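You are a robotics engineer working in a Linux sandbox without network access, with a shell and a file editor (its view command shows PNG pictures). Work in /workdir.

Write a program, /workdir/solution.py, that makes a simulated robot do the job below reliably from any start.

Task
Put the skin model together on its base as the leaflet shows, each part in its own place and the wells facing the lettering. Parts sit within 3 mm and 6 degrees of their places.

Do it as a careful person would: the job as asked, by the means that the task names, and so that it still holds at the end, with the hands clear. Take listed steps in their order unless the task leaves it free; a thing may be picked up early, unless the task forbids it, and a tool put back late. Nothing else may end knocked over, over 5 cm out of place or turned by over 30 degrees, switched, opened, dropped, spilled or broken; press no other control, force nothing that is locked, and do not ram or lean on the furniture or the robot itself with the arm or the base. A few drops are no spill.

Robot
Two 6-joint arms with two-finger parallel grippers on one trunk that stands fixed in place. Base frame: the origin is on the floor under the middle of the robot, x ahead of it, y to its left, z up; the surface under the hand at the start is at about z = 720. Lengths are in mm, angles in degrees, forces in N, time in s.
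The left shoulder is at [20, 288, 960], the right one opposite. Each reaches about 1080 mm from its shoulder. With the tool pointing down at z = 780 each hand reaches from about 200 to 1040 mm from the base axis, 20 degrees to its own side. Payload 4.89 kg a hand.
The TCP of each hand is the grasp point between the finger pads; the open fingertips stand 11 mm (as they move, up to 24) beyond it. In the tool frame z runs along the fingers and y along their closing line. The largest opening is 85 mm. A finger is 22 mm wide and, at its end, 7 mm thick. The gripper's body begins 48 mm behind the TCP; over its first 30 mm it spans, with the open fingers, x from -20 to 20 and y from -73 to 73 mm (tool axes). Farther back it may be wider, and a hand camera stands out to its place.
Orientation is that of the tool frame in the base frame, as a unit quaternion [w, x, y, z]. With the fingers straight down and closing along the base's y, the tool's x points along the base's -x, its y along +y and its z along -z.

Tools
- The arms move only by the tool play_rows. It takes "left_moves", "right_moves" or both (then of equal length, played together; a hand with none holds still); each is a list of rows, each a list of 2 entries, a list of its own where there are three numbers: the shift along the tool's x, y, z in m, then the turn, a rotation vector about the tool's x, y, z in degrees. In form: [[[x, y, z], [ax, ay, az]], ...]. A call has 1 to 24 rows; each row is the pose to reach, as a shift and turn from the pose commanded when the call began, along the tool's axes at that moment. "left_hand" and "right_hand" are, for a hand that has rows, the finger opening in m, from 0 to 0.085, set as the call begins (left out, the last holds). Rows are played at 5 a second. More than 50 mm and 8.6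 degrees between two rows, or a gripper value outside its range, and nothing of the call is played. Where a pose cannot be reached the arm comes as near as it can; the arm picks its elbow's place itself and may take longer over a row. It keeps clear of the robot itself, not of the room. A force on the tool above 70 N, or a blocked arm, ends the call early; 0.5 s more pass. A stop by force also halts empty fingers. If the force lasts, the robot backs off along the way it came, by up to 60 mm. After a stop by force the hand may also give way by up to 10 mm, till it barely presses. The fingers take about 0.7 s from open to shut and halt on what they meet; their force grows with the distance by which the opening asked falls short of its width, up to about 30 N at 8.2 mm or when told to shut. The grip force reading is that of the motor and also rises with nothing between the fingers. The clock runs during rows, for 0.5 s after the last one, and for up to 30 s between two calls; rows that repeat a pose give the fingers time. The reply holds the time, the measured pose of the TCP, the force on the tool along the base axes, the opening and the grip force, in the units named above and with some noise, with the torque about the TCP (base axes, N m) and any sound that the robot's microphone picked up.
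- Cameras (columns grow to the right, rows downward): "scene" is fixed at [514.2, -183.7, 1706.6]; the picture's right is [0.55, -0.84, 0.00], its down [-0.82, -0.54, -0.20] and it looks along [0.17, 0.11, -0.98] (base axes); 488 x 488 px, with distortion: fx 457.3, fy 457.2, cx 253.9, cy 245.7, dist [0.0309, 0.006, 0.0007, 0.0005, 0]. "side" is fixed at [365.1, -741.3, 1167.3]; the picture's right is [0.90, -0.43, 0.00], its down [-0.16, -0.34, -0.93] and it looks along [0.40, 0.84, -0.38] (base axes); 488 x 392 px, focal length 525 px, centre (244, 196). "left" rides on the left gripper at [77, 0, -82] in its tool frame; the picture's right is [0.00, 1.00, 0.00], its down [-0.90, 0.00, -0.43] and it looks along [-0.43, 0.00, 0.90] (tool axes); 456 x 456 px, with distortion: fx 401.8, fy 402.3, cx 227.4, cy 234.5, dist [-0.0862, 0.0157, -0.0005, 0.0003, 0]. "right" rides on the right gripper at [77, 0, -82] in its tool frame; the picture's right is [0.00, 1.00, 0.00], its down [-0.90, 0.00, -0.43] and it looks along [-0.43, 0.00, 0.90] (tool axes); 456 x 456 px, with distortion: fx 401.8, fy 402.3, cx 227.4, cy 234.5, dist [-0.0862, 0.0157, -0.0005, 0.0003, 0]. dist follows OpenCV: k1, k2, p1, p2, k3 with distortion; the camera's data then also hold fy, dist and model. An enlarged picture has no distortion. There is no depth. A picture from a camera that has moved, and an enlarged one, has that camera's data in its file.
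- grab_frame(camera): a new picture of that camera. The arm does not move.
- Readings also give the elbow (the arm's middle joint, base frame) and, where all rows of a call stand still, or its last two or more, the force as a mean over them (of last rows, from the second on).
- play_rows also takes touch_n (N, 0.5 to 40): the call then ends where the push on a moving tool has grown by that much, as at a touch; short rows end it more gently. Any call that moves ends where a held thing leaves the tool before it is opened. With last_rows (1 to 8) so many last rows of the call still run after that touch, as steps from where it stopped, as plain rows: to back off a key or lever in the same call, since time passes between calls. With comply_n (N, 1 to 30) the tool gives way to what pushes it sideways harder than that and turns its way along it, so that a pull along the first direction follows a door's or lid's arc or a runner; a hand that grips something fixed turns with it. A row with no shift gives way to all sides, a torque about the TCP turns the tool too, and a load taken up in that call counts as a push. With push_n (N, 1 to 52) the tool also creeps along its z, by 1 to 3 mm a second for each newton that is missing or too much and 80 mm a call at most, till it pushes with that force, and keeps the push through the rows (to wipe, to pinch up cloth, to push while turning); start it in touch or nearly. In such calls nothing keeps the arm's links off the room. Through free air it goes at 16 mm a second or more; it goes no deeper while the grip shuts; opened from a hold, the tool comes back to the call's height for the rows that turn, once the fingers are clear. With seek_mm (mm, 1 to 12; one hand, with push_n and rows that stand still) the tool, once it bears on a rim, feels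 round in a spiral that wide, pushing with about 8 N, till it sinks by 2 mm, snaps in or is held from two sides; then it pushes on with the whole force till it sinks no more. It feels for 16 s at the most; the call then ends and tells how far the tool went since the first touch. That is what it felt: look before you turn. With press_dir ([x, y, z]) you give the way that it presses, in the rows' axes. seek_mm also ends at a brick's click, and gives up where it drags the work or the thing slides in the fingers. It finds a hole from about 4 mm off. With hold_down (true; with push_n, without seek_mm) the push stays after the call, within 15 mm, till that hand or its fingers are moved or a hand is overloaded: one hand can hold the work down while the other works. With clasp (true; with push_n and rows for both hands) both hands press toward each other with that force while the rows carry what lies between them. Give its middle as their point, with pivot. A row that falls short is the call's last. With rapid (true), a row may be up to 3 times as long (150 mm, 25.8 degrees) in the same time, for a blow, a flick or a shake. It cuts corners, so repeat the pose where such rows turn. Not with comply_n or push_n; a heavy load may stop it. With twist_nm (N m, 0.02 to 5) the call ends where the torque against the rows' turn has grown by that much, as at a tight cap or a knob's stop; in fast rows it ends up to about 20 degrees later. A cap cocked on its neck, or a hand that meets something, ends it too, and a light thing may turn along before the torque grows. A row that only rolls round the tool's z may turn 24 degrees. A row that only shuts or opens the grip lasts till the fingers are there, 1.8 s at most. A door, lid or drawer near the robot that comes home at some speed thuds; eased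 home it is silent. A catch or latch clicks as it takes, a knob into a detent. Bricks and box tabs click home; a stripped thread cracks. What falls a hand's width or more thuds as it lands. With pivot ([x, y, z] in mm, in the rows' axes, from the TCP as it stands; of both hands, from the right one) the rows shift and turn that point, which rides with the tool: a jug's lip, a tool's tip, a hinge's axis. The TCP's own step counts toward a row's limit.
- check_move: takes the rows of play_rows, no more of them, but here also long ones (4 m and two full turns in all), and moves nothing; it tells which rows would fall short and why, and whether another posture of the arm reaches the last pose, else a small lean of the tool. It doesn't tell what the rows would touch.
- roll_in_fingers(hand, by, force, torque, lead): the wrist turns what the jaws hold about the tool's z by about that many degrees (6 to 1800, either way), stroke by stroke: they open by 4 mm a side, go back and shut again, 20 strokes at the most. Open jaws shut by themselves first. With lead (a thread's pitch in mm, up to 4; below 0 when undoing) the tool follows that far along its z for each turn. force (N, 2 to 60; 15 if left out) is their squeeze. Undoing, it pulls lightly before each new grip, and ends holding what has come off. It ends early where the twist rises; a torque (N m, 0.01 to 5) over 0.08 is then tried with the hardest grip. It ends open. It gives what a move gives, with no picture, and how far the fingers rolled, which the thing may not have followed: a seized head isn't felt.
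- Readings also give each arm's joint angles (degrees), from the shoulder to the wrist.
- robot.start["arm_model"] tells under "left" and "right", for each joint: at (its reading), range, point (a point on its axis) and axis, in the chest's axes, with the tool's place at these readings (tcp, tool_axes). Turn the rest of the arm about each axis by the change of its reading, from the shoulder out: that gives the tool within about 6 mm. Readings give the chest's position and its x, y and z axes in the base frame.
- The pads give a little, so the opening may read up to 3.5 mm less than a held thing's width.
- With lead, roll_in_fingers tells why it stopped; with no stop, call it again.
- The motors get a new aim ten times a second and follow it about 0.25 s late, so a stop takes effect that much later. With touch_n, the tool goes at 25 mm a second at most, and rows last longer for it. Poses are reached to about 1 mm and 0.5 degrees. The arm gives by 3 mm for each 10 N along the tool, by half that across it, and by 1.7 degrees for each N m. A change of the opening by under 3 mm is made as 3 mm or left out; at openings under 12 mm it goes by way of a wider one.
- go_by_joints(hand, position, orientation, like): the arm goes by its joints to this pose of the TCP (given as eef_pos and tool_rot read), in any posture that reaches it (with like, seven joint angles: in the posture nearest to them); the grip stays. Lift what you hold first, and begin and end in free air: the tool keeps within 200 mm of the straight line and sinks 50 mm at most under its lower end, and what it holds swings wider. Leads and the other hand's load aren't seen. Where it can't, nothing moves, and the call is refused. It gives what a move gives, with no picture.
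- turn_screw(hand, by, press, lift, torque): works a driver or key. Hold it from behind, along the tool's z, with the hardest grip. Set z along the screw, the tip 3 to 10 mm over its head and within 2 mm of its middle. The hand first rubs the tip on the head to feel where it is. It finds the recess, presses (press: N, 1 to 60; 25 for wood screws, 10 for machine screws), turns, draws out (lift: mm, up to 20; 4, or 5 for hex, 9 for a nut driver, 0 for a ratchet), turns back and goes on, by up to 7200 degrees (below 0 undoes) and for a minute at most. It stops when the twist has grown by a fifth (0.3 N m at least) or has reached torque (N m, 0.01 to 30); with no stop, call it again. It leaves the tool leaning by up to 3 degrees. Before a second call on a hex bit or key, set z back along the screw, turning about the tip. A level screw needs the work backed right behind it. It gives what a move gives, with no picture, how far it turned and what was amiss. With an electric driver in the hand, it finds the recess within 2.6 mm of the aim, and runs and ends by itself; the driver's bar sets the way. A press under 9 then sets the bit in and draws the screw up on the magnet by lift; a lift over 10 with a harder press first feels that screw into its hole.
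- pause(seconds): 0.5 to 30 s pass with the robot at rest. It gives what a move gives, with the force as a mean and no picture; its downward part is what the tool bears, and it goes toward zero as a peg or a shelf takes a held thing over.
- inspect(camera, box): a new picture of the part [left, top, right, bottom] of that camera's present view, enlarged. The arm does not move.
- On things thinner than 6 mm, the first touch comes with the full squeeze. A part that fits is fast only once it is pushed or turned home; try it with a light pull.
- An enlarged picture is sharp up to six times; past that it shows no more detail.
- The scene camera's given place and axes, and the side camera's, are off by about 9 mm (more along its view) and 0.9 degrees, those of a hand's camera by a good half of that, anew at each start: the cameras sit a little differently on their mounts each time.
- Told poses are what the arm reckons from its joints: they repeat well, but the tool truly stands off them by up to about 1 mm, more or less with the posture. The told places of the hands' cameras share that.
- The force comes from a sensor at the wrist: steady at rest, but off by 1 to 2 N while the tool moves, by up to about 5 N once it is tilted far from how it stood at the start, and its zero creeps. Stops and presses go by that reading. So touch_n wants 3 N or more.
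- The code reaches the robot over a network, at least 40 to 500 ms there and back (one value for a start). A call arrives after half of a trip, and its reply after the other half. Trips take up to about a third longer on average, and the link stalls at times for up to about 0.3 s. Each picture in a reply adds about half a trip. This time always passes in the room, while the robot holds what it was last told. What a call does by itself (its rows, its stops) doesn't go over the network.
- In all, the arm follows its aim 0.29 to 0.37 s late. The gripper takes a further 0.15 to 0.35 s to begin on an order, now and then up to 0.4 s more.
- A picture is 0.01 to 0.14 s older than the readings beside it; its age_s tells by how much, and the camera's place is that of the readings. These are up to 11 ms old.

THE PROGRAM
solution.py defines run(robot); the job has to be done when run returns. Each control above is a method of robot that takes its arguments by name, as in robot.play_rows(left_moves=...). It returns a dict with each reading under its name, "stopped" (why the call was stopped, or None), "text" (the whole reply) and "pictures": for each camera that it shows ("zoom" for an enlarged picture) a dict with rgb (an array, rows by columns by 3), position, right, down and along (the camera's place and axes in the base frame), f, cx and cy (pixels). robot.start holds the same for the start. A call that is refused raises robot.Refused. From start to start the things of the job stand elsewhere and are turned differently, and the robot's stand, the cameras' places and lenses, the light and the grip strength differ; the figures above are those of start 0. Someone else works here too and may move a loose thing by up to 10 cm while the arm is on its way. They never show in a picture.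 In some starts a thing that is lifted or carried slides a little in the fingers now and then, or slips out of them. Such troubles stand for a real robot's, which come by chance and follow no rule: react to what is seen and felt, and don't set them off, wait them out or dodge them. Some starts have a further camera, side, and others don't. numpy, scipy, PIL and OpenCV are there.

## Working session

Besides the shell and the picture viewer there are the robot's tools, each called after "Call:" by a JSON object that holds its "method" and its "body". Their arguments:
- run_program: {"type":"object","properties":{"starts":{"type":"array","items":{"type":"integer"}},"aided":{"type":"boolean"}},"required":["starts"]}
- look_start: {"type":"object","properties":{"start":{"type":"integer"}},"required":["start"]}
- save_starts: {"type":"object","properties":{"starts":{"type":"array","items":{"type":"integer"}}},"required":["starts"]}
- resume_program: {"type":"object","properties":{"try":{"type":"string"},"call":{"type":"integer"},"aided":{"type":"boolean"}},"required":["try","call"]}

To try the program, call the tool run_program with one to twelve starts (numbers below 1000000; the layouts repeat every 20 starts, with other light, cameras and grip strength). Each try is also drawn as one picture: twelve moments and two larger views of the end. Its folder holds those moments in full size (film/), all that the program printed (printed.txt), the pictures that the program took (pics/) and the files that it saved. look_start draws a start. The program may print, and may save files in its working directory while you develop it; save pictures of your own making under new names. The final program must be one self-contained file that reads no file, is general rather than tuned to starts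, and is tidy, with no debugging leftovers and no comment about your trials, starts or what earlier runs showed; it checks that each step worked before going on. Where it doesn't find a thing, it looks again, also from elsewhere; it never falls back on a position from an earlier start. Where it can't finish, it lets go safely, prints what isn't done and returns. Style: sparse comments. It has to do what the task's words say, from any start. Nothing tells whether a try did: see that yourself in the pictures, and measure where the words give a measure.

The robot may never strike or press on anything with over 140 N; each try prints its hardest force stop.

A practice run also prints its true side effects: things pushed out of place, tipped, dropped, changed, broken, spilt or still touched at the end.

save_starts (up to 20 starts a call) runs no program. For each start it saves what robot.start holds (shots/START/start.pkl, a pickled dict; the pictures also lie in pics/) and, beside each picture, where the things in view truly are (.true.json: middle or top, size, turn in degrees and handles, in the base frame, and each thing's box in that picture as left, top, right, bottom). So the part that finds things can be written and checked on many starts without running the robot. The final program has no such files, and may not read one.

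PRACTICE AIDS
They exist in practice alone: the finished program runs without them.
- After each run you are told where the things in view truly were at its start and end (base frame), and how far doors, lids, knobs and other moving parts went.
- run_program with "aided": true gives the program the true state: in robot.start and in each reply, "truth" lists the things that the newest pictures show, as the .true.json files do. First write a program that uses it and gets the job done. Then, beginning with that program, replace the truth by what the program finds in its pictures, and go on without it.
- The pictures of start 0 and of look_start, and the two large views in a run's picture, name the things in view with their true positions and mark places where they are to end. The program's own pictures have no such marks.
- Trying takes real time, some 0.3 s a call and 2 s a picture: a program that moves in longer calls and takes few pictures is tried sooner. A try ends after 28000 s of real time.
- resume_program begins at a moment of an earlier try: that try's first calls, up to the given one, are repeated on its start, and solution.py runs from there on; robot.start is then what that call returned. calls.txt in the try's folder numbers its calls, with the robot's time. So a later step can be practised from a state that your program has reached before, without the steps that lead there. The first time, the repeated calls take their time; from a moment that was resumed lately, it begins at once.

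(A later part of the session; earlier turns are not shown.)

View /workdir/v/a.png

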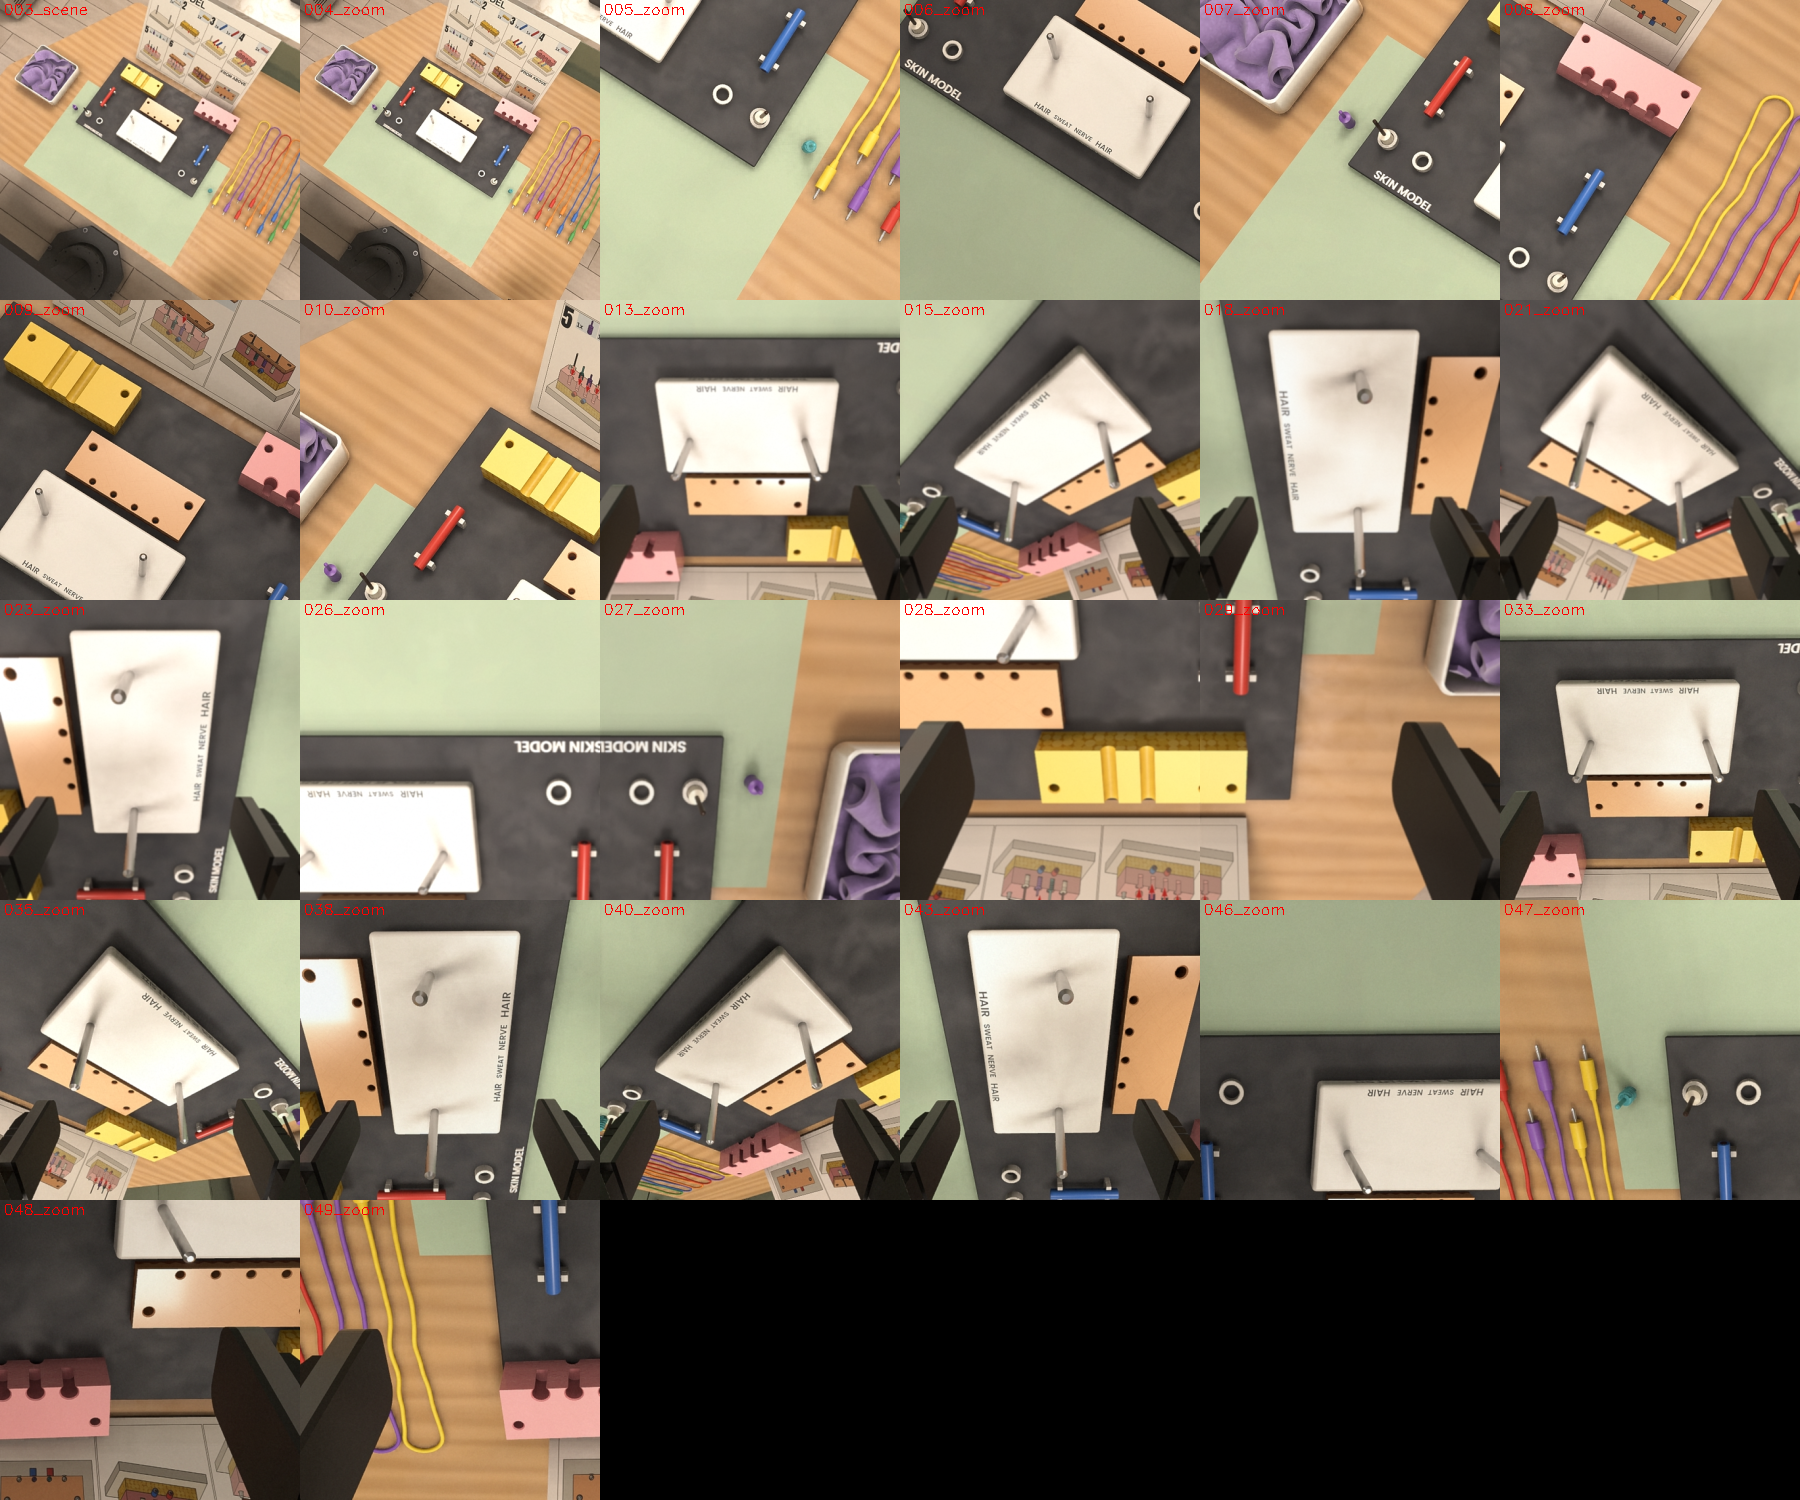

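Call:
{"method": "run_program", "body": {"starts": [1,2,3,24,5,6,47,8,9,10,11,12], "aided": true}}

```text
start 1: the program ran to its end; ended at 51 s after 42 calls; force stops 0; side effects: none; picture: runs/010_start1/film.png
truly, at the start (base frame, mm): fat layer middle [858.0, 271.0, 741.0], turned 84.0 degrees; dermis layer middle [870.0, -40.0, 746.0], turned -90.0 degrees; epidermis layer middle [801.0, 90.0, 734.0], turned -90.0 degrees; model artery middle [750.0, 290.0, 742.0], turned -90.0 degrees; model vein middle [750.0, -110.0, 742.0], turned -90.0 degrees; hair follicle middle [660.0, 315.0, 762.0], turned -90.0 degrees; sweat gland middle [667.0, -64.0, 751.0], turned 111.0 degrees; nerve ending middle [657.0, 227.0, 748.0], turned -111.0 degrees; hair follicle middle [660.0, -135.0, 762.0], turned -90.0 degrees; purple toner plug middle [642.0, -277.0, 726.0], turned 90.0 degrees; yellow toner plug middle [642.0, -234.0, 726.0], turned 90.0 degrees; red toner plug middle [642.0, -319.0, 726.0], turned 90.0 degrees; yellow toner plug middle [702.0, -256.0, 726.0], turned 90.0 degrees; orange toner plug middle [642.0, -362.0, 726.0], turned 90.0 degrees; purple toner plug middle [702.0, -298.0, 726.0], turned 90.0 degrees; red toner plug middle [702.0, -340.0, 726.0], turned 90.0 degrees
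truly, at the end (base frame, mm): fat layer middle [858.0, 271.0, 741.0], turned 84.0 degrees; dermis layer middle [870.0, -40.0, 746.0], turned -90.0 degrees; epidermis layer middle [801.0, 90.0, 734.0], turned -90.0 degrees; model artery middle [750.0, 290.0, 742.0], turned -90.0 degrees; model vein middle [750.0, -110.0, 742.0], turned -90.0 degrees; hair follicle middle [660.0, 315.0, 762.0], turned -90.0 degrees; sweat gland middle [667.0, -64.0, 751.0], turned 111.0 degrees; nerve ending middle [657.0, 227.0, 748.0], turned -111.0 degrees; hair follicle middle [660.0, -135.0, 762.0], turned -90.0 degrees; green toner plug middle [642.0, -447.0, 726.0], turned 90.0 degrees; blue toner plug middle [642.0, -404.0, 726.0], turned 90.0 degrees; orange toner plug middle [642.0, -362.0, 726.0], turned 90.0 degrees; red toner plug middle [642.0, -319.0, 726.0], turned 90.0 degrees; purple face towel middle [700.0, 526.0, 743.0], its own corners [[628.0, 604.0, 728.0], [622.0, 447.0, 739.0], [764.0, 455.0, 753.0], [716.0, 582.0, 763.0]], 29% lying open; white towel dish middle [700.0, 525.0, 740.0], turned -90.0 degrees; green toner plug middle [702.0, -468.0, 726.0], turned 90.0 degrees
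True [389.4 479.4 910. ]
True [ 389.8 -480.1  909.7]
left 0 0 [641.  91. 966.] True True [640.2  90.3 964.9]
left -45.0 20 [646. 150. 882.] True True [645.9 150.2 881.3]
left -90.0 0 [706. 105. 862.] True True [705.8 105.8 861.6]
left 45.0 20 [645.  31. 882.] True True [645.5  30.4 881.6]
left 90.0 0 [704.  75. 862.] True True [704.6  75.4 861.5]
left [ 623.  261. 1043.] True True [ 623.3  260.7 1043.1]
right 0 0 [641.  91. 966.] True True [641.   90.6 965.4]
right 45.0 20 [645.  31. 882.] True True [645.5  31.4 881.9]
right 90.0 0 [704.  76. 862.] True True [703.9  76.  861.6]
right -45.0 20 [646. 150. 882.] True True [645.9 149.3 881.5]
right -90.0 0 [706. 104. 862.] True True [705.7 104.6 861.5]
right [ 624.  -80. 1043.] True True [ 624.5  -78.9 1042.9]

start 2: the program ran to its end; ended at 58 s after 42 calls; force stops 0; side effects: none; picture: runs/010_start2/film.png
truly, at the start (base frame, mm): fat layer middle [880.0, 210.0, 741.0], turned 83.0 degrees; dermis layer middle [870.0, -90.0, 746.0], turned -90.0 degrees; epidermis layer middle [849.0, 77.0, 734.0], turned 0.0 degrees; model artery middle [750.0, 240.0, 742.0], turned -90.0 degrees; model vein middle [750.0, -160.0, 742.0], turned -90.0 degrees; hair follicle middle [660.0, 265.0, 762.0], turned -90.0 degrees; sweat gland middle [655.0, -246.0, 743.0], turned 49.0 degrees; nerve ending middle [577.0, 160.0, 740.0], turned -25.0 degrees; hair follicle middle [660.0, -185.0, 762.0], turned -90.0 degrees; red toner plug middle [642.0, -369.0, 726.0], turned 90.0 degrees; orange toner plug middle [642.0, -412.0, 726.0], turned 90.0 degrees; purple toner plug middle [642.0, -327.0, 726.0], turned 90.0 degrees; red toner plug middle [702.0, -390.0, 726.0], turned 90.0 degrees; purple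 toner plug middle [702.0, -348.0, 726.0], turned 90.0 degrees; blue toner plug middle [642.0, -454.0, 726.0], turned 90.0 degrees; orange toner plug middle [702.0, -433.0, 726.0], turned 90.0 degrees
truly, at the end (base frame, mm): fat layer middle [880.0, 210.0, 741.0], turned 83.0 degrees; dermis layer middle [870.0, -90.0, 746.0], turned -90.0 degrees; epidermis layer middle [849.0, 77.0, 734.0], turned 0.0 degrees; model artery middle [750.0, 240.0, 742.0], turned -90.0 degrees; model vein middle [750.0, -160.0, 742.0], turned -90.0 degrees; hair follicle middle [660.0, 265.0, 762.0], turned -90.0 degrees; sweat gland middle [655.0, -246.0, 743.0], turned 49.0 degrees; nerve ending middle [577.0, 160.0, 740.0], turned -25.0 degrees; hair follicle middle [660.0, -185.0, 762.0], turned -90.0 degrees; green toner plug middle [642.0, -497.0, 726.0], turned 90.0 degrees; blue toner plug middle [642.0, -454.0, 726.0], turned 90.0 degrees; orange toner plug middle [642.0, -412.0, 726.0], turned 90.0 degrees; red toner plug middle [642.0, -369.0, 726.0], turned 90.0 degrees; purple toner plug middle [642.0, -327.0, 726.0], turned 90.0 degrees; purple face towel middle [700.0, 476.0, 743.0], its own corners [[628.0, 554.0, 728.0], [622.0, 397.0, 739.0], [764.0, 405.0, 753.0], [716.0, 532.0, 763.0]], 29% lying open; white towel dish middle [700.0, 475.0, 740.0], turned -90.0 degrees
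True [389.5 479.5 909.5]
True [ 389.8 -479.4  909.5]
left 0 0 [640.  41. 965.] True True [639.7  40.7 964.9]
left -45.0 20 [645. 101. 881.] True True [645.  100.3 881.1]
left -90.0 0 [706.  56. 862.] True True [705.5  56.2 861.1]
left 45.0 20 [644. -20. 881.] True True [644.6 -19.6 881.1]
left 90.0 0 [704.  24. 862.] True True [704.3  25.1 861.1]
left [ 622.  211. 1043.] True True [ 622.5  211.  1042.7]
right 0 0 [640.  40. 965.] True True [639.9  40.1 966.3]
right 45.0 20 [645. -19. 881.] True True [645.7 -19.  881.5]
right 90.0 0 [705.  25. 861.] True True [704.6  25.  861.7]
right -45.0 20 [646. 100. 881.] True True [645.6 100.4 881.4]
right -90.0 0 [705.  55. 861.] True True [705.5  54.8 861.3]
right [ 623. -130. 1042.] True True [ 622.5 -130.7 1041.9]

start 3: the program ran to its end; ended at 67 s after 42 calls; force stops 0; side effects: none; picture: runs/010_start3/film.png
truly, at the start (base frame, mm): fat layer middle [870.0, 120.0, 741.0], turned -90.0 degrees; dermis layer middle [874.0, -180.0, 746.0], turned -92.0 degrees; epidermis layer middle [801.0, -10.0, 734.0], turned -90.0 degrees; model artery middle [750.0, 190.0, 742.0], turned -90.0 degrees; model vein middle [750.0, -210.0, 742.0], turned -90.0 degrees; hair follicle middle [660.0, 215.0, 762.0], turned -90.0 degrees; sweat gland middle [666.0, -161.0, 751.0], turned -122.0 degrees; nerve ending middle [606.0, 288.0, 740.0], turned -168.0 degrees; hair follicle middle [660.0, -235.0, 762.0], turned -90.0 degrees; yellow toner plug middle [642.0, -334.0, 726.0], turned 90.0 degrees; purple toner plug middle [642.0, -377.0, 726.0], turned 90.0 degrees; yellow toner plug middle [702.0, -356.0, 726.0], turned 90.0 degrees; red toner plug middle [642.0, -419.0, 726.0], turned 90.0 degrees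; purple toner plug middle [702.0, -398.0, 726.0], turned 90.0 degrees; orange toner plug middle [642.0, -462.0, 726.0], turned 90.0 degrees; skin model base middle [705.0, -10.0, 776.0], turned -90.0 degrees
truly, at the end (base frame, mm): fat layer middle [870.0, 120.0, 741.0], turned -90.0 degrees; dermis layer middle [874.0, -180.0, 746.0], turned -92.0 degrees; epidermis layer middle [801.0, -10.0, 734.0], turned -90.0 degrees; model artery middle [750.0, 190.0, 742.0], turned -90.0 degrees; model vein middle [750.0, -210.0, 742.0], turned -90.0 degrees; hair follicle middle [660.0, 215.0, 762.0], turned -90.0 degrees; sweat gland middle [666.0, -161.0, 751.0], turned -122.0 degrees; nerve ending middle [606.0, 288.0, 740.0], turned -168.0 degrees; hair follicle middle [660.0, -235.0, 762.0], turned -90.0 degrees; orange toner plug middle [642.0, -462.0, 726.0], turned 90.0 degrees; blue toner plug middle [642.0, -504.0, 726.0], turned 90.0 degrees; red toner plug middle [642.0, -419.0, 726.0], turned 90.0 degrees; green toner plug middle [642.0, -547.0, 726.0], turned 90.0 degrees; purple toner plug middle [642.0, -377.0, 726.0], turned 90.0 degrees; yellow toner plug middle [642.0, -334.0, 726.0], turned 90.0 degrees; purple face towel middle [700.0, 426.0, 743.0], its own corners [[628.0, 504.0, 728.0], [622.0, 347.0, 739.0], [764.0, 355.0, 753.0], [716.0, 482.0, 763.0]], 29% lying open
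True [390.  479.6 909.6]
True [ 389.6 -479.3  909.7]
left 0 0 [640.  -9. 965.] True True [639.5  -9.2 964.4]
left -45.0 20 [646.  51. 881.] True True [646.2  51.4 881.1]
left -90.0 0 [706.   5. 861.] True True [705.7   5.  861.4]
left 45.0 20 [644. -69. 881.] True True [644.2 -69.7 880.8]
left 90.0 0 [704. -25. 861.] True True [703.9 -25.5 861.4]
left [ 623.  161. 1042.] True True [ 623.8  161.8 1042.6]
right 0 0 [641.  -9. 965.] True True [640.9  -9.4 964.6]
right 45.0 20 [645. -69. 881.] True True [644.8 -69.3 881.4]
right 90.0 0 [704. -25. 862.] True True [704.4 -25.1 861.5]
right -45.0 20 [646.  50. 881.] True True [645.4  49.8 881.1]
right -90.0 0 [706.   5. 862.] True True [705.9   5.1 861.7]
right [ 623. -179. 1043.] True True [ 623.6 -179.8 1042.7]

start 24: the program ran to its end; ended at 50 s after 42 calls; force stops 0; side effects: none; picture: runs/010_start24/film.png
truly, at the start (base frame, mm): fat layer middle [870.0, 170.0, 741.0], turned -90.0 degrees; dermis layer middle [870.0, -90.0, 746.0], turned -90.0 degrees; epidermis layer middle [801.0, 40.0, 734.0], turned -90.0 degrees; model artery middle [750.0, 240.0, 742.0], turned -90.0 degrees; model vein middle [750.0, -160.0, 742.0], turned -90.0 degrees; hair follicle middle [660.0, 265.0, 762.0], turned -90.0 degrees; sweat gland middle [692.0, -243.0, 743.0], turned 42.0 degrees; nerve ending middle [583.0, 248.0, 740.0], turned 86.0 degrees; hair follicle middle [660.0, -185.0, 762.0], turned -90.0 degrees; skin model base middle [705.0, 40.0, 776.0], turned -90.0 degrees; yellow toner plug middle [642.0, -284.0, 726.0], turned 90.0 degrees; purple toner plug middle [642.0, -327.0, 726.0], turned 90.0 degrees; parts board middle [765.0, 40.0, 731.0], turned -90.0 degrees; red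 toner plug middle [642.0, -369.0, 726.0], turned 90.0 degrees; yellow toner plug middle [702.0, -306.0, 726.0], turned 90.0 degrees; purple toner plug middle [702.0, -348.0, 726.0], turned 90.0 degrees
truly, at the end (base frame, mm): fat layer middle [870.0, 170.0, 741.0], turned -90.0 degrees; dermis layer middle [870.0, -90.0, 746.0], turned -90.0 degrees; epidermis layer middle [801.0, 40.0, 734.0], turned -90.0 degrees; model artery middle [750.0, 240.0, 742.0], turned -90.0 degrees; model vein middle [750.0, -160.0, 742.0], turned -90.0 degrees; hair follicle middle [660.0, 265.0, 762.0], turned -90.0 degrees; sweat gland middle [692.0, -243.0, 743.0], turned 42.0 degrees; nerve ending middle [583.0, 248.0, 740.0], turned 86.0 degrees; hair follicle middle [660.0, -185.0, 762.0], turned -90.0 degrees; green toner plug middle [642.0, -497.0, 726.0], turned 90.0 degrees; blue toner plug middle [642.0, -454.0, 726.0], turned 90.0 degrees; orange toner plug middle [642.0, -412.0, 726.0], turned 90.0 degrees; red toner plug middle [642.0, -369.0, 726.0], turned 90.0 degrees; purple toner plug middle [642.0, -327.0, 726.0], turned 90.0 degrees; purple face towel middle [700.0, 476.0, 743.0], its own corners [[628.0, 554.0, 728.0], [622.0, 397.0, 739.0], [764.0, 405.0, 753.0], [716.0, 532.0, 763.0]], 29% lying open; white towel dish middle [700.0, 475.0, 740.0], turned -90.0 degrees
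True [389.6 479.5 909.9]
True [ 389.3 -480.2  909.7]
left 0 0 [640.  41. 966.] True True [639.9  41.4 966.1]
left -45.0 20 [646. 101. 881.] True True [646.3 101.  881.4]
left -90.0 0 [706.  55. 862.] True True [705.6  56.  862.3]
left 45.0 20 [644. -19. 881.] True True [644.4 -19.3 881.5]
left 90.0 0 [704.  25. 862.] True True [704.   24.8 861.6]
left [ 623.  211. 1043.] True True [ 623.2  210.2 1043.7]
right 0 0 [641.  41. 966.] True True [640.9  41.4 965.2]
right 45.0 20 [645. -18. 882.] True True [644.8 -18.4 882.3]
right 90.0 0 [704.  26. 862.] True True [703.6  25.1 861.3]
right -45.0 20 [647. 100. 882.] True True [646.6 100.6 881.9]
right -90.0 0 [706.  54. 862.] True True [705.8  54.1 862.1]
right [ 624. -129. 1043.] True True [ 623.7 -128.5 1043.3]

start 5: the program ran to its end; ended at 57 s after 42 calls; force stops 0; side effects: none; picture: runs/010_start5/film.png
truly, at the start (base frame, mm): fat layer middle [870.0, 170.0, 741.0], turned -90.0 degrees; dermis layer middle [895.0, -99.0, 746.0], turned -84.0 degrees; epidermis layer middle [801.0, 40.0, 734.0], turned -90.0 degrees; model artery middle [750.0, 240.0, 742.0], turned -90.0 degrees; model vein middle [750.0, -160.0, 742.0], turned -90.0 degrees; hair follicle middle [660.0, 265.0, 762.0], turned -90.0 degrees; sweat gland middle [694.0, -126.0, 751.0], turned 119.0 degrees; nerve ending middle [620.0, 190.0, 748.0], turned -56.0 degrees; hair follicle middle [660.0, -185.0, 762.0], turned -90.0 degrees; purple face towel middle [700.0, 476.0, 743.0], its own corners [[628.0, 554.0, 728.0], [622.0, 397.0, 739.0], [764.0, 405.0, 753.0], [716.0, 532.0, 763.0]], 29% lying open; purple toner plug middle [642.0, -327.0, 726.0], turned 90.0 degrees; purple toner plug middle [702.0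, -348.0, 726.0], turned 90.0 degrees; yellow toner plug middle [702.0, -306.0, 726.0], turned 90.0 degrees; red toner plug middle [642.0, -369.0, 726.0], turned 90.0 degrees; yellow toner plug middle [642.0, -284.0, 726.0], turned 90.0 degrees; red toner plug middle [702.0, -390.0, 726.0], turned 90.0 degrees
truly, at the end (base frame, mm): fat layer middle [870.0, 170.0, 741.0], turned -90.0 degrees; dermis layer middle [895.0, -99.0, 746.0], turned -84.0 degrees; epidermis layer middle [801.0, 40.0, 734.0], turned -90.0 degrees; model artery middle [750.0, 240.0, 742.0], turned -90.0 degrees; model vein middle [750.0, -160.0, 742.0], turned -90.0 degrees; hair follicle middle [660.0, 265.0, 762.0], turned -90.0 degrees; sweat gland middle [694.0, -126.0, 751.0], turned 119.0 degrees; nerve ending middle [620.0, 190.0, 748.0], turned -56.0 degrees; hair follicle middle [660.0, -185.0, 762.0], turned -90.0 degrees; green toner plug middle [642.0, -497.0, 726.0], turned 90.0 degrees; blue toner plug middle [642.0, -454.0, 726.0], turned 90.0 degrees; orange toner plug middle [642.0, -412.0, 726.0], turned 90.0 degrees; red toner plug middle [642.0, -369.0, 726.0], turned 90.0 degrees; purple toner plug middle [642.0, -327.0, 726.0], turned 90.0 degrees; purple face towel middle [700.0, 476.0, 743.0], its own corners [[628.0, 554.0, 728.0], [622.0, 397.0, 739.0], [764.0, 405.0, 753.0], [716.0, 532.0, 763.0]], 29% lying open; white towel dish middle [700.0, 475.0, 740.0], turned -90.0 degrees
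True [390.  479.1 909.9]
True [ 389.4 -479.3  910.5]
left 0 0 [640.  41. 965.] True True [639.8  41.  965.2]
left -45.0 20 [646. 101. 881.] True True [645.5 100.8 881.6]
left -90.0 0 [706.  56. 862.] True True [706.   55.7 861.5]
left 45.0 20 [644. -19. 881.] True True [643.8 -19.3 881.2]
left 90.0 0 [704.  24. 862.] True True [704.1  24.4 861.6]
left [ 622.  211. 1043.] True True [ 622.8  211.1 1042.6]
right 0 0 [641.  41. 965.] True True [640.4  40.9 964.8]
right 45.0 20 [645. -19. 881.] True True [645.1 -19.  881.4]
right 90.0 0 [704.  25. 862.] True True [704.   25.  861.1]
right -45.0 20 [646. 100. 881.] True True [645.4 100.1 881.3]
right -90.0 0 [706.  55. 862.] True True [706.4  54.2 861.5]
right [ 623. -129. 1043.] True True [ 624.  -129.5 1042.4]

start 6: the program ran to its end; ended at 53 s after 42 calls; force stops 0; side effects: none; picture: runs/010_start6/film.png
truly, at the start (base frame, mm): fat layer middle [887.0, 190.0, 741.0], turned 89.0 degrees; dermis layer middle [887.0, -22.0, 746.0], turned -94.0 degrees; epidermis layer middle [801.0, 40.0, 734.0], turned -90.0 degrees; model artery middle [750.0, 240.0, 742.0], turned -90.0 degrees; model vein middle [750.0, -160.0, 742.0], turned -90.0 degrees; hair follicle middle [660.0, 265.0, 762.0], turned -90.0 degrees; sweat gland middle [660.0, -135.0, 751.0], turned -90.0 degrees; nerve ending middle [583.0, 285.0, 740.0], turned -47.0 degrees; hair follicle middle [660.0, -185.0, 762.0], turned -90.0 degrees; purple toner plug middle [702.0, -348.0, 726.0], turned 90.0 degrees; yellow toner plug middle [702.0, -306.0, 726.0], turned 90.0 degrees; red toner plug middle [702.0, -390.0, 726.0], turned 90.0 degrees; purple toner plug middle [642.0, -327.0, 726.0], turned 90.0 degrees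; red toner plug middle [642.0, -369.0, 726.0], turned 90.0 degrees; yellow toner plug middle [642.0, -284.0, 726.0], turned 90.0 degrees; orange toner plug middle [702.0, -433.0, 726.0], turned 90.0 degrees
truly, at the end (base frame, mm): fat layer middle [887.0, 190.0, 741.0], turned 89.0 degrees; dermis layer middle [887.0, -22.0, 746.0], turned -94.0 degrees; epidermis layer middle [801.0, 40.0, 734.0], turned -90.0 degrees; model artery middle [750.0, 240.0, 742.0], turned -90.0 degrees; model vein middle [750.0, -160.0, 742.0], turned -90.0 degrees; hair follicle middle [660.0, 265.0, 762.0], turned -90.0 degrees; sweat gland middle [660.0, -135.0, 751.0], turned -90.0 degrees; nerve ending middle [583.0, 285.0, 740.0], turned -47.0 degrees; hair follicle middle [660.0, -185.0, 762.0], turned -90.0 degrees; green toner plug middle [642.0, -497.0, 726.0], turned 90.0 degrees; blue toner plug middle [642.0, -454.0, 726.0], turned 90.0 degrees; orange toner plug middle [642.0, -412.0, 726.0], turned 90.0 degrees; red toner plug middle [642.0, -369.0, 726.0], turned 90.0 degrees; purple toner plug middle [642.0, -327.0, 726.0], turned 90.0 degrees; purple face towel middle [700.0, 476.0, 743.0], its own corners [[628.0, 554.0, 728.0], [622.0, 397.0, 739.0], [764.0, 405.0, 753.0], [716.0, 532.0, 763.0]], 29% lying open; white towel dish middle [700.0, 475.0, 740.0], turned -90.0 degrees
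True [389.5 479.5 910.2]
True [ 389.5 -479.6  909.1]
left 0 0 [640.  41. 965.] True True [640.1  40.6 964.6]
left -45.0 20 [646. 100. 881.] True True [645.4 100.5 881.2]
left -90.0 0 [706.  55. 862.] True True [706.1  55.8 861.6]
left 45.0 20 [645. -19. 881.] True True [644.9 -19.7 881.3]
left 90.0 0 [704.  25. 862.] True True [704.6  24.8 861.7]
left [ 623.  211. 1043.] True True [ 622.5  210.7 1042.6]
right 0 0 [641.  40. 965.] True True [639.6  40.7 965.5]
right 45.0 20 [645. -19. 881.] True True [644.9 -19.2 881.5]
right 90.0 0 [705.  25. 862.] True True [704.   25.1 861.7]
right -45.0 20 [646. 100. 881.] True True [646.1 100.1 881.1]
right -90.0 0 [705.  55. 862.] True True [706.   54.3 861.4]
right [ 623. -130. 1043.] True True [ 623.2 -129.3 1042.9]

start 47: the program ran to its end; ended at 66 s after 42 calls; force stops 0; side effects: none; picture: runs/010_start47/film.png
truly, at the start (base frame, mm): fat layer middle [870.0, 170.0, 741.0], turned -90.0 degrees; dermis layer middle [900.0, -152.0, 746.0], turned -93.0 degrees; epidermis layer middle [801.0, 40.0, 734.0], turned -90.0 degrees; model artery middle [750.0, 240.0, 742.0], turned -90.0 degrees; model vein middle [750.0, -160.0, 742.0], turned -90.0 degrees; hair follicle middle [660.0, 265.0, 762.0], turned -90.0 degrees; sweat gland middle [696.0, -196.0, 751.0], turned -8.0 degrees; nerve ending middle [619.0, 176.0, 748.0], turned 124.0 degrees; hair follicle middle [660.0, -185.0, 762.0], turned -90.0 degrees; orange toner plug middle [642.0, -412.0, 726.0], turned 90.0 degrees; orange toner plug middle [702.0, -433.0, 726.0], turned 90.0 degrees; red toner plug middle [702.0, -390.0, 726.0], turned 90.0 degrees; blue toner plug middle [642.0, -454.0, 726.0], turned 90.0 degrees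; red toner plug middle [642.0, -369.0, 726.0], turned 90.0 degrees; blue toner plug middle [702.0, -476.0, 726.0], turned 90.0 degrees; purple toner plug middle [702.0, -348.0, 726.0], turned 90.0 degrees
truly, at the end (base frame, mm): fat layer middle [870.0, 170.0, 741.0], turned -90.0 degrees; dermis layer middle [900.0, -152.0, 746.0], turned -93.0 degrees; epidermis layer middle [801.0, 40.0, 734.0], turned -90.0 degrees; model artery middle [750.0, 240.0, 742.0], turned -90.0 degrees; model vein middle [750.0, -160.0, 742.0], turned -90.0 degrees; hair follicle middle [660.0, 265.0, 762.0], turned -90.0 degrees; sweat gland middle [696.0, -196.0, 751.0], turned -8.0 degrees; nerve ending middle [619.0, 176.0, 748.0], turned 124.0 degrees; hair follicle middle [660.0, -185.0, 762.0], turned -90.0 degrees; green toner plug middle [642.0, -497.0, 726.0], turned 90.0 degrees; blue toner plug middle [642.0, -454.0, 726.0], turned 90.0 degrees; orange toner plug middle [642.0, -412.0, 726.0], turned 90.0 degrees; red toner plug middle [642.0, -369.0, 726.0], turned 90.0 degrees; purple toner plug middle [642.0, -327.0, 726.0], turned 90.0 degrees; purple face towel middle [700.0, 476.0, 743.0], its own corners [[628.0, 554.0, 728.0], [622.0, 397.0, 739.0], [764.0, 405.0, 753.0], [716.0, 532.0, 763.0]], 29% lying open; white towel dish middle [700.0, 475.0, 740.0], turned -90.0 degrees
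True [390.2 480.1 910.6]
True [ 390.  -480.1  909.8]
left 0 0 [640.  42. 966.] True True [639.7  41.1 964.6]
left -45.0 20 [646. 101. 881.] True True [646.  100.4 881.2]
left -90.0 0 [706.  55. 862.] True True [705.8  55.6 861.3]
left 45.0 20 [644. -19. 881.] True True [644.  -18.8 881.1]
left 90.0 0 [704.  25. 862.] True True [703.9  25.2 861.6]
left [ 623.  212. 1043.] True True [ 622.9  211.5 1043.3]
right 0 0 [641.  42. 965.] True True [640.9  41.8 965.5]
right 45.0 20 [645. -18. 881.] True True [644.5 -18.6 881.8]
right 90.0 0 [703.  26. 862.] True True [703.4  26.2 861.2]
right -45.0 20 [647. 100. 881.] True True [647.  100.3 881.5]
right -90.0 0 [707.  54. 862.] True True [706.7  54.5 862.1]
right [ 624. -128. 1043.] True True [ 623.3 -128.4 1042.2]

start 8: the program ran to its end; ended at 70 s after 42 calls; force stops 0; side effects: none; picture: runs/010_start8/film.png
truly, at the start (base frame, mm): fat layer middle [870.0, 170.0, 741.0], turned -90.0 degrees; dermis layer middle [898.0, -138.0, 746.0], turned 93.0 degrees; epidermis layer middle [801.0, 40.0, 734.0], turned -90.0 degrees; model artery middle [750.0, 240.0, 742.0], turned -90.0 degrees; model vein middle [750.0, -160.0, 742.0], turned -90.0 degrees; hair follicle middle [660.0, 265.0, 762.0], turned -90.0 degrees; sweat gland middle [690.0, -249.0, 743.0], turned 161.0 degrees; nerve ending middle [587.0, 367.0, 740.0], turned 22.0 degrees; hair follicle middle [660.0, -185.0, 762.0], turned -90.0 degrees; red toner plug middle [642.0, -369.0, 726.0], turned 90.0 degrees; purple toner plug middle [642.0, -327.0, 726.0], turned 90.0 degrees; orange toner plug middle [642.0, -412.0, 726.0], turned 90.0 degrees; yellow toner plug middle [642.0, -284.0, 726.0], turned 90.0 degrees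; purple toner plug middle [702.0, -348.0, 726.0], turned 90.0 degrees; red toner plug middle [702.0, -390.0, 726.0], turned 90.0 degrees; yellow toner plug middle [702.0, -306.0, 726.0], turned 90.0 degrees
truly, at the end (base frame, mm): fat layer middle [870.0, 170.0, 741.0], turned -90.0 degrees; dermis layer middle [898.0, -138.0, 746.0], turned 93.0 degrees; epidermis layer middle [801.0, 40.0, 734.0], turned -90.0 degrees; model artery middle [750.0, 240.0, 742.0], turned -90.0 degrees; model vein middle [750.0, -160.0, 742.0], turned -90.0 degrees; hair follicle middle [660.0, 265.0, 762.0], turned -90.0 degrees; sweat gland middle [690.0, -249.0, 743.0], turned 161.0 degrees; nerve ending middle [587.0, 367.0, 740.0], turned 22.0 degrees; hair follicle middle [660.0, -185.0, 762.0], turned -90.0 degrees; green toner plug middle [642.0, -497.0, 726.0], turned 90.0 degrees; blue toner plug middle [642.0, -454.0, 726.0], turned 90.0 degrees; orange toner plug middle [642.0, -412.0, 726.0], turned 90.0 degrees; red toner plug middle [642.0, -369.0, 726.0], turned 90.0 degrees; purple toner plug middle [642.0, -327.0, 726.0], turned 90.0 degrees; purple face towel middle [700.0, 476.0, 743.0], its own corners [[628.0, 554.0, 728.0], [622.0, 397.0, 739.0], [764.0, 405.0, 753.0], [716.0, 532.0, 763.0]], 29% lying open; white towel dish middle [700.0, 475.0, 740.0], turned -90.0 degrees
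True [390.2 479.4 910.7]
True [ 390.4 -479.5  909.6]
left 0 0 [640.  41. 965.] True True [640.3  41.  964.9]
left -45.0 20 [646. 101. 881.] True True [645.7 100.4 881.1]
left -90.0 0 [706.  55. 861.] True True [705.9  55.8 861.5]
left 45.0 20 [644. -19. 881.] True True [644.3 -19.3 880.3]
left 90.0 0 [704.  25. 861.] True True [704.3  25.1 861.1]
left [ 623.  211. 1043.] True True [ 623.   210.8 1043.1]
right 0 0 [641.  41. 966.] True True [640.3  41.2 965.6]
right 45.0 20 [645. -19. 881.] True True [645.1 -19.  881.3]
right 90.0 0 [704.  25. 862.] True True [703.8  24.5 861.5]
right -45.0 20 [646. 100. 881.] True True [646.3 100.6 881.6]
right -90.0 0 [706.  55. 862.] True True [706.4  54.7 861.6]
right [ 623. -129. 1043.] True True [ 623.1 -129.2 1042.3]

start 9: the program ran to its end; ended at 66 s after 42 calls; force stops 0; side effects: none; picture: runs/010_start9/film.png
truly, at the start (base frame, mm): fat layer middle [870.0, 220.0, 741.0], turned -90.0 degrees; dermis layer middle [882.0, 21.0, 746.0], turned -81.0 degrees; epidermis layer middle [801.0, 90.0, 734.0], turned -90.0 degrees; model artery middle [750.0, 290.0, 742.0], turned -90.0 degrees; model vein middle [750.0, -110.0, 742.0], turned -90.0 degrees; hair follicle middle [660.0, 315.0, 762.0], turned -90.0 degrees; sweat gland middle [677.0, -199.0, 727.0], turned 0.0 degrees; nerve ending middle [631.0, 348.0, 740.0], turned -169.0 degrees; hair follicle middle [660.0, -135.0, 762.0], turned -90.0 degrees; purple toner plug middle [642.0, -277.0, 726.0], turned 90.0 degrees; red toner plug middle [642.0, -319.0, 726.0], turned 90.0 degrees; yellow toner plug middle [642.0, -234.0, 726.0], turned 90.0 degrees; orange toner plug middle [642.0, -362.0, 726.0], turned 90.0 degrees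; purple toner plug middle [702.0, -298.0, 726.0], turned 90.0 degrees; yellow toner plug middle [702.0, -256.0, 726.0], turned 90.0 degrees; red toner plug middle [702.0, -340.0, 726.0], turned 90.0 degrees
truly, at the end (base frame, mm): fat layer middle [870.0, 220.0, 741.0], turned -90.0 degrees; dermis layer middle [882.0, 21.0, 746.0], turned -81.0 degrees; epidermis layer middle [801.0, 90.0, 734.0], turned -90.0 degrees; model artery middle [750.0, 290.0, 742.0], turned -90.0 degrees; model vein middle [750.0, -110.0, 742.0], turned -90.0 degrees; hair follicle middle [660.0, 315.0, 762.0], turned -90.0 degrees; sweat gland middle [677.0, -199.0, 727.0], turned 0.0 degrees; nerve ending middle [631.0, 348.0, 740.0], turned -169.0 degrees; hair follicle middle [660.0, -135.0, 762.0], turned -90.0 degrees; green toner plug middle [642.0, -447.0, 726.0], turned 90.0 degrees; blue toner plug middle [642.0, -404.0, 726.0], turned 90.0 degrees; orange toner plug middle [642.0, -362.0, 726.0], turned 90.0 degrees; red toner plug middle [642.0, -319.0, 726.0], turned 90.0 degrees; purple face towel middle [700.0, 526.0, 743.0], its own corners [[628.0, 604.0, 728.0], [622.0, 447.0, 739.0], [764.0, 455.0, 753.0], [716.0, 582.0, 763.0]], 29% lying open; white towel dish middle [700.0, 525.0, 740.0], turned -90.0 degrees; green toner plug middle [702.0, -468.0, 726.0], turned 90.0 degrees
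True [389.8 479.9 909.6]
True [ 389.9 -479.6  909.2]
left 0 0 [640.  91. 965.] True True [639.8  91.2 965.3]
left -45.0 20 [646. 151. 881.] True True [646.  151.4 881. ]
left -90.0 0 [706. 106. 862.] True True [706.4 105.3 861.6]
left 45.0 20 [644.  31. 881.] True True [644.4  30.6 880.5]
left 90.0 0 [704.  74. 862.] True True [704.2  74.6 861.9]
left [ 622.  261. 1043.] True True [ 621.6  261.  1042.4]
right 0 0 [641.  91. 965.] True True [640.3  91.1 964.9]
right 45.0 20 [645.  31. 881.] True True [644.8  31.2 882.2]
right 90.0 0 [704.  75. 862.] True True [703.8  75.  861.5]
right -45.0 20 [646. 150. 881.] True True [646.1 150.5 881.4]
right -90.0 0 [706. 105. 862.] True True [706.  105.2 861.6]
right [ 623.  -79. 1043.] True True [ 623.3  -79.2 1042. ]

start 10: the program ran to its end; ended at 50 s after 42 calls; force stops 0; side effects: none; picture: runs/010_start10/film.png
truly, at the start (base frame, mm): fat layer middle [870.0, 170.0, 741.0], turned -90.0 degrees; dermis layer middle [870.0, -90.0, 746.0], turned -90.0 degrees; epidermis layer middle [801.0, 40.0, 734.0], turned -90.0 degrees; model artery middle [750.0, 240.0, 742.0], turned -90.0 degrees; model vein middle [750.0, -160.0, 742.0], turned -90.0 degrees; hair follicle middle [660.0, 265.0, 762.0], turned -90.0 degrees; sweat gland middle [676.0, -241.0, 743.0], turned 137.0 degrees; nerve ending middle [567.0, 314.0, 740.0], turned -53.0 degrees; hair follicle middle [660.0, -185.0, 762.0], turned -90.0 degrees; yellow toner plug middle [642.0, -284.0, 726.0], turned 90.0 degrees; purple toner plug middle [642.0, -327.0, 726.0], turned 90.0 degrees; red toner plug middle [642.0, -369.0, 726.0], turned 90.0 degrees; yellow toner plug middle [702.0, -306.0, 726.0], turned 90.0 degrees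; purple toner plug middle [702.0, -348.0, 726.0], turned 90.0 degrees; orange toner plug middle [642.0, -412.0, 726.0], turned 90.0 degrees; red toner plug middle [702.0, -390.0, 726.0], turned 90.0 degrees
truly, at the end (base frame, mm): fat layer middle [870.0, 170.0, 741.0], turned -90.0 degrees; dermis layer middle [870.0, -90.0, 746.0], turned -90.0 degrees; epidermis layer middle [801.0, 40.0, 734.0], turned -90.0 degrees; model artery middle [750.0, 240.0, 742.0], turned -90.0 degrees; model vein middle [750.0, -160.0, 742.0], turned -90.0 degrees; hair follicle middle [660.0, 265.0, 762.0], turned -90.0 degrees; sweat gland middle [676.0, -241.0, 743.0], turned 137.0 degrees; nerve ending middle [567.0, 314.0, 740.0], turned -53.0 degrees; hair follicle middle [660.0, -185.0, 762.0], turned -90.0 degrees; green toner plug middle [642.0, -497.0, 726.0], turned 90.0 degrees; blue toner plug middle [642.0, -454.0, 726.0], turned 90.0 degrees; orange toner plug middle [642.0, -412.0, 726.0], turned 90.0 degrees; red toner plug middle [642.0, -369.0, 726.0], turned 90.0 degrees; purple toner plug middle [642.0, -327.0, 726.0], turned 90.0 degrees; purple face towel middle [700.0, 476.0, 743.0], its own corners [[628.0, 554.0, 728.0], [622.0, 397.0, 739.0], [764.0, 405.0, 753.0], [716.0, 532.0, 763.0]], 29% lying open; white towel dish middle [700.0, 475.0, 740.0], turned -90.0 degrees
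True [389.9 479.5 909.7]
True [ 389.7 -479.7  910. ]
left 0 0 [640.  41. 966.] True True [639.8  40.7 964.8]
left -45.0 20 [646. 101. 881.] True True [645.8 101.  881.9]
left -90.0 0 [706.  55. 862.] True True [706.2  55.8 862.2]
left 45.0 20 [644. -19. 881.] True True [644.9 -19.4 880.4]
left 90.0 0 [704.  25. 862.] True True [704.5  24.8 862.2]
left [ 623.  211. 1043.] True True [ 622.6  211.5 1042.8]
right 0 0 [641.  41. 965.] True True [640.5  40.5 965. ]
right 45.0 20 [645. -19. 881.] True True [645.  -18.8 881.3]
right 90.0 0 [704.  25. 862.] True True [704.3  25.  861.6]
right -45.0 20 [646. 100. 881.] True True [646.3 100.  881.4]
right -90.0 0 [706.  55. 862.] True True [705.8  54.7 861.3]
right [ 624. -129. 1043.] True True [ 623.7 -129.5 1042.7]

start 11: the program ran to its end; ended at 55 s after 42 calls; force stops 0; side effects: none; picture: runs/010_start11/film.png
truly, at the start (base frame, mm): fat layer middle [859.0, 229.0, 741.0], turned -80.0 degrees; dermis layer middle [870.0, -90.0, 746.0], turned -90.0 degrees; epidermis layer middle [801.0, 40.0, 734.0], turned -90.0 degrees; model artery middle [750.0, 240.0, 742.0], turned -90.0 degrees; model vein middle [750.0, -160.0, 742.0], turned -90.0 degrees; hair follicle middle [660.0, 265.0, 762.0], turned -90.0 degrees; sweat gland middle [699.0, -109.0, 751.0], turned -70.0 degrees; nerve ending middle [583.0, 343.0, 740.0], turned 85.0 degrees; hair follicle middle [660.0, -185.0, 762.0], turned -90.0 degrees; yellow toner plug middle [642.0, -284.0, 726.0], turned 90.0 degrees; purple toner plug middle [642.0, -327.0, 726.0], turned 90.0 degrees; skin model base middle [705.0, 40.0, 776.0], turned -90.0 degrees; red toner plug middle [642.0, -369.0, 726.0], turned 90.0 degrees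; yellow toner plug middle [702.0, -306.0, 726.0], turned 90.0 degrees; purple toner plug middle [702.0, -348.0, 726.0], turned 90.0 degrees; purple face towel middle [700.0, 476.0, 743.0], its own corners [[628.0, 554.0, 728.0], [622.0, 397.0, 739.0], [764.0, 405.0, 753.0], [716.0, 532.0, 763.0]], 29% lying open
truly, at the end (base frame, mm): fat layer middle [859.0, 229.0, 741.0], turned -80.0 degrees; dermis layer middle [870.0, -90.0, 746.0], turned -90.0 degrees; epidermis layer middle [801.0, 40.0, 734.0], turned -90.0 degrees; model artery middle [750.0, 240.0, 742.0], turned -90.0 degrees; model vein middle [750.0, -160.0, 742.0], turned -90.0 degrees; hair follicle middle [660.0, 265.0, 762.0], turned -90.0 degrees; sweat gland middle [699.0, -109.0, 751.0], turned -70.0 degrees; nerve ending middle [583.0, 343.0, 740.0], turned 85.0 degrees; hair follicle middle [660.0, -185.0, 762.0], turned -90.0 degrees; green toner plug middle [642.0, -497.0, 726.0], turned 90.0 degrees; blue toner plug middle [642.0, -454.0, 726.0], turned 90.0 degrees; orange toner plug middle [642.0, -412.0, 726.0], turned 90.0 degrees; red toner plug middle [642.0, -369.0, 726.0], turned 90.0 degrees; purple toner plug middle [642.0, -327.0, 726.0], turned 90.0 degrees; purple face towel middle [700.0, 476.0, 743.0], its own corners [[628.0, 554.0, 728.0], [622.0, 397.0, 739.0], [764.0, 405.0, 753.0], [716.0, 532.0, 763.0]], 29% lying open; white towel dish middle [700.0, 475.0, 740.0], turned -90.0 degrees
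True [390.1 479.8 909.7]
True [ 389.7 -479.9  910.5]
left 0 0 [640.  41. 965.] True True [640.1  40.5 964.7]
left -45.0 20 [646. 100. 881.] True True [645.4 100.6 881.3]
left -90.0 0 [706.  55. 861.] True True [705.7  55.6 861.5]
left 45.0 20 [645. -19. 881.] True True [644.6 -18.8 880.9]
left 90.0 0 [704.  25. 861.] True True [704.   24.8 861.5]
left [ 623.  211. 1042.] True True [ 622.2  210.5 1042.9]
right 0 0 [641.  41. 965.] True True [640.6  41.1 964.9]
right 45.0 20 [645. -19. 881.] True True [645.  -18.8 881.2]
right 90.0 0 [704.  25. 861.] True True [703.8  25.4 860.5]
right -45.0 20 [646. 100. 881.] True True [645.7 100.  880.8]
right -90.0 0 [706.  55. 861.] True True [706.4  54.6 861.5]
right [ 624. -129. 1042.] True True [ 623.1 -129.8 1042.8]

start 12: the program ran to its end; ended at 58 s after 42 calls; force stops 0; side effects: none; picture: runs/010_start12/film.png
truly, at the start (base frame, mm): fat layer middle [870.0, 120.0, 741.0], turned -90.0 degrees; dermis layer middle [870.0, -140.0, 746.0], turned -90.0 degrees; epidermis layer middle [801.0, -10.0, 734.0], turned -90.0 degrees; model artery middle [750.0, 190.0, 742.0], turned -90.0 degrees; model vein middle [750.0, -210.0, 742.0], turned -90.0 degrees; hair follicle middle [660.0, 215.0, 762.0], turned -90.0 degrees; sweat gland middle [660.0, -185.0, 751.0], turned -90.0 degrees; nerve ending middle [588.0, 295.0, 740.0], turned -47.0 degrees; hair follicle middle [660.0, -235.0, 762.0], turned -90.0 degrees; skin model base middle [705.0, -10.0, 776.0], turned -90.0 degrees; purple toner plug middle [642.0, -377.0, 726.0], turned 90.0 degrees; yellow toner plug middle [642.0, -334.0, 726.0], turned 90.0 degrees; red toner plug middle [642.0, -419.0, 726.0], turned 90.0 degrees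; orange toner plug middle [642.0, -462.0, 726.0], turned 90.0 degrees; yellow toner plug middle [702.0, -356.0, 726.0], turned 90.0 degrees; purple toner plug middle [702.0, -398.0, 726.0], turned 90.0 degrees
truly, at the end (base frame, mm): fat layer middle [870.0, 120.0, 741.0], turned -90.0 degrees; dermis layer middle [870.0, -140.0, 746.0], turned -90.0 degrees; epidermis layer middle [801.0, -10.0, 734.0], turned -90.0 degrees; model artery middle [750.0, 190.0, 742.0], turned -90.0 degrees; model vein middle [750.0, -210.0, 742.0], turned -90.0 degrees; hair follicle middle [660.0, 215.0, 762.0], turned -90.0 degrees; sweat gland middle [660.0, -185.0, 751.0], turned -90.0 degrees; nerve ending middle [588.0, 295.0, 740.0], turned -47.0 degrees; hair follicle middle [660.0, -235.0, 762.0], turned -90.0 degrees; orange toner plug middle [642.0, -462.0, 726.0], turned 90.0 degrees; blue toner plug middle [642.0, -504.0, 726.0], turned 90.0 degrees; red toner plug middle [642.0, -419.0, 726.0], turned 90.0 degrees; green toner plug middle [642.0, -547.0, 726.0], turned 90.0 degrees; purple toner plug middle [642.0, -377.0, 726.0], turned 90.0 degrees; yellow toner plug middle [642.0, -334.0, 726.0], turned 90.0 degrees; purple face towel middle [700.0, 426.0, 743.0], its own corners [[628.0, 504.0, 728.0], [622.0, 347.0, 739.0], [764.0, 355.0, 753.0], [716.0, 482.0, 763.0]], 29% lying open
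True [390.  479.4 910.3]
True [ 390.  -479.3  909.9]
left 0 0 [643.  -8. 967.] True True [642.4  -8.7 966.7]
left -45.0 20 [647.  50. 883.] True True [647.5  49.6 883.4]
left -90.0 0 [706.   3. 863.] True True [706.    3.4 862.1]
left 45.0 20 [645. -68. 883.] True True [645.  -67.5 883. ]
left 90.0 0 [704. -23. 863.] True True [704.  -23.2 862.8]
left [ 625.  162. 1044.] True True [ 625.6  162.  1044.4]
right 0 0 [641.  -9. 966.] True True [641.4  -8.7 965.2]
right 45.0 20 [645. -68. 882.] True True [644.9 -69.  881.6]
right 90.0 0 [704. -24. 862.] True True [703.6 -24.3 861.5]
right -45.0 20 [647.  50. 882.] True True [646.6  50.4 881.5]
right -90.0 0 [706.   4. 862.] True True [705.8   4.3 862.1]
right [ 624. -179. 1043.] True True [ 623.7 -178.7 1042.8]
```

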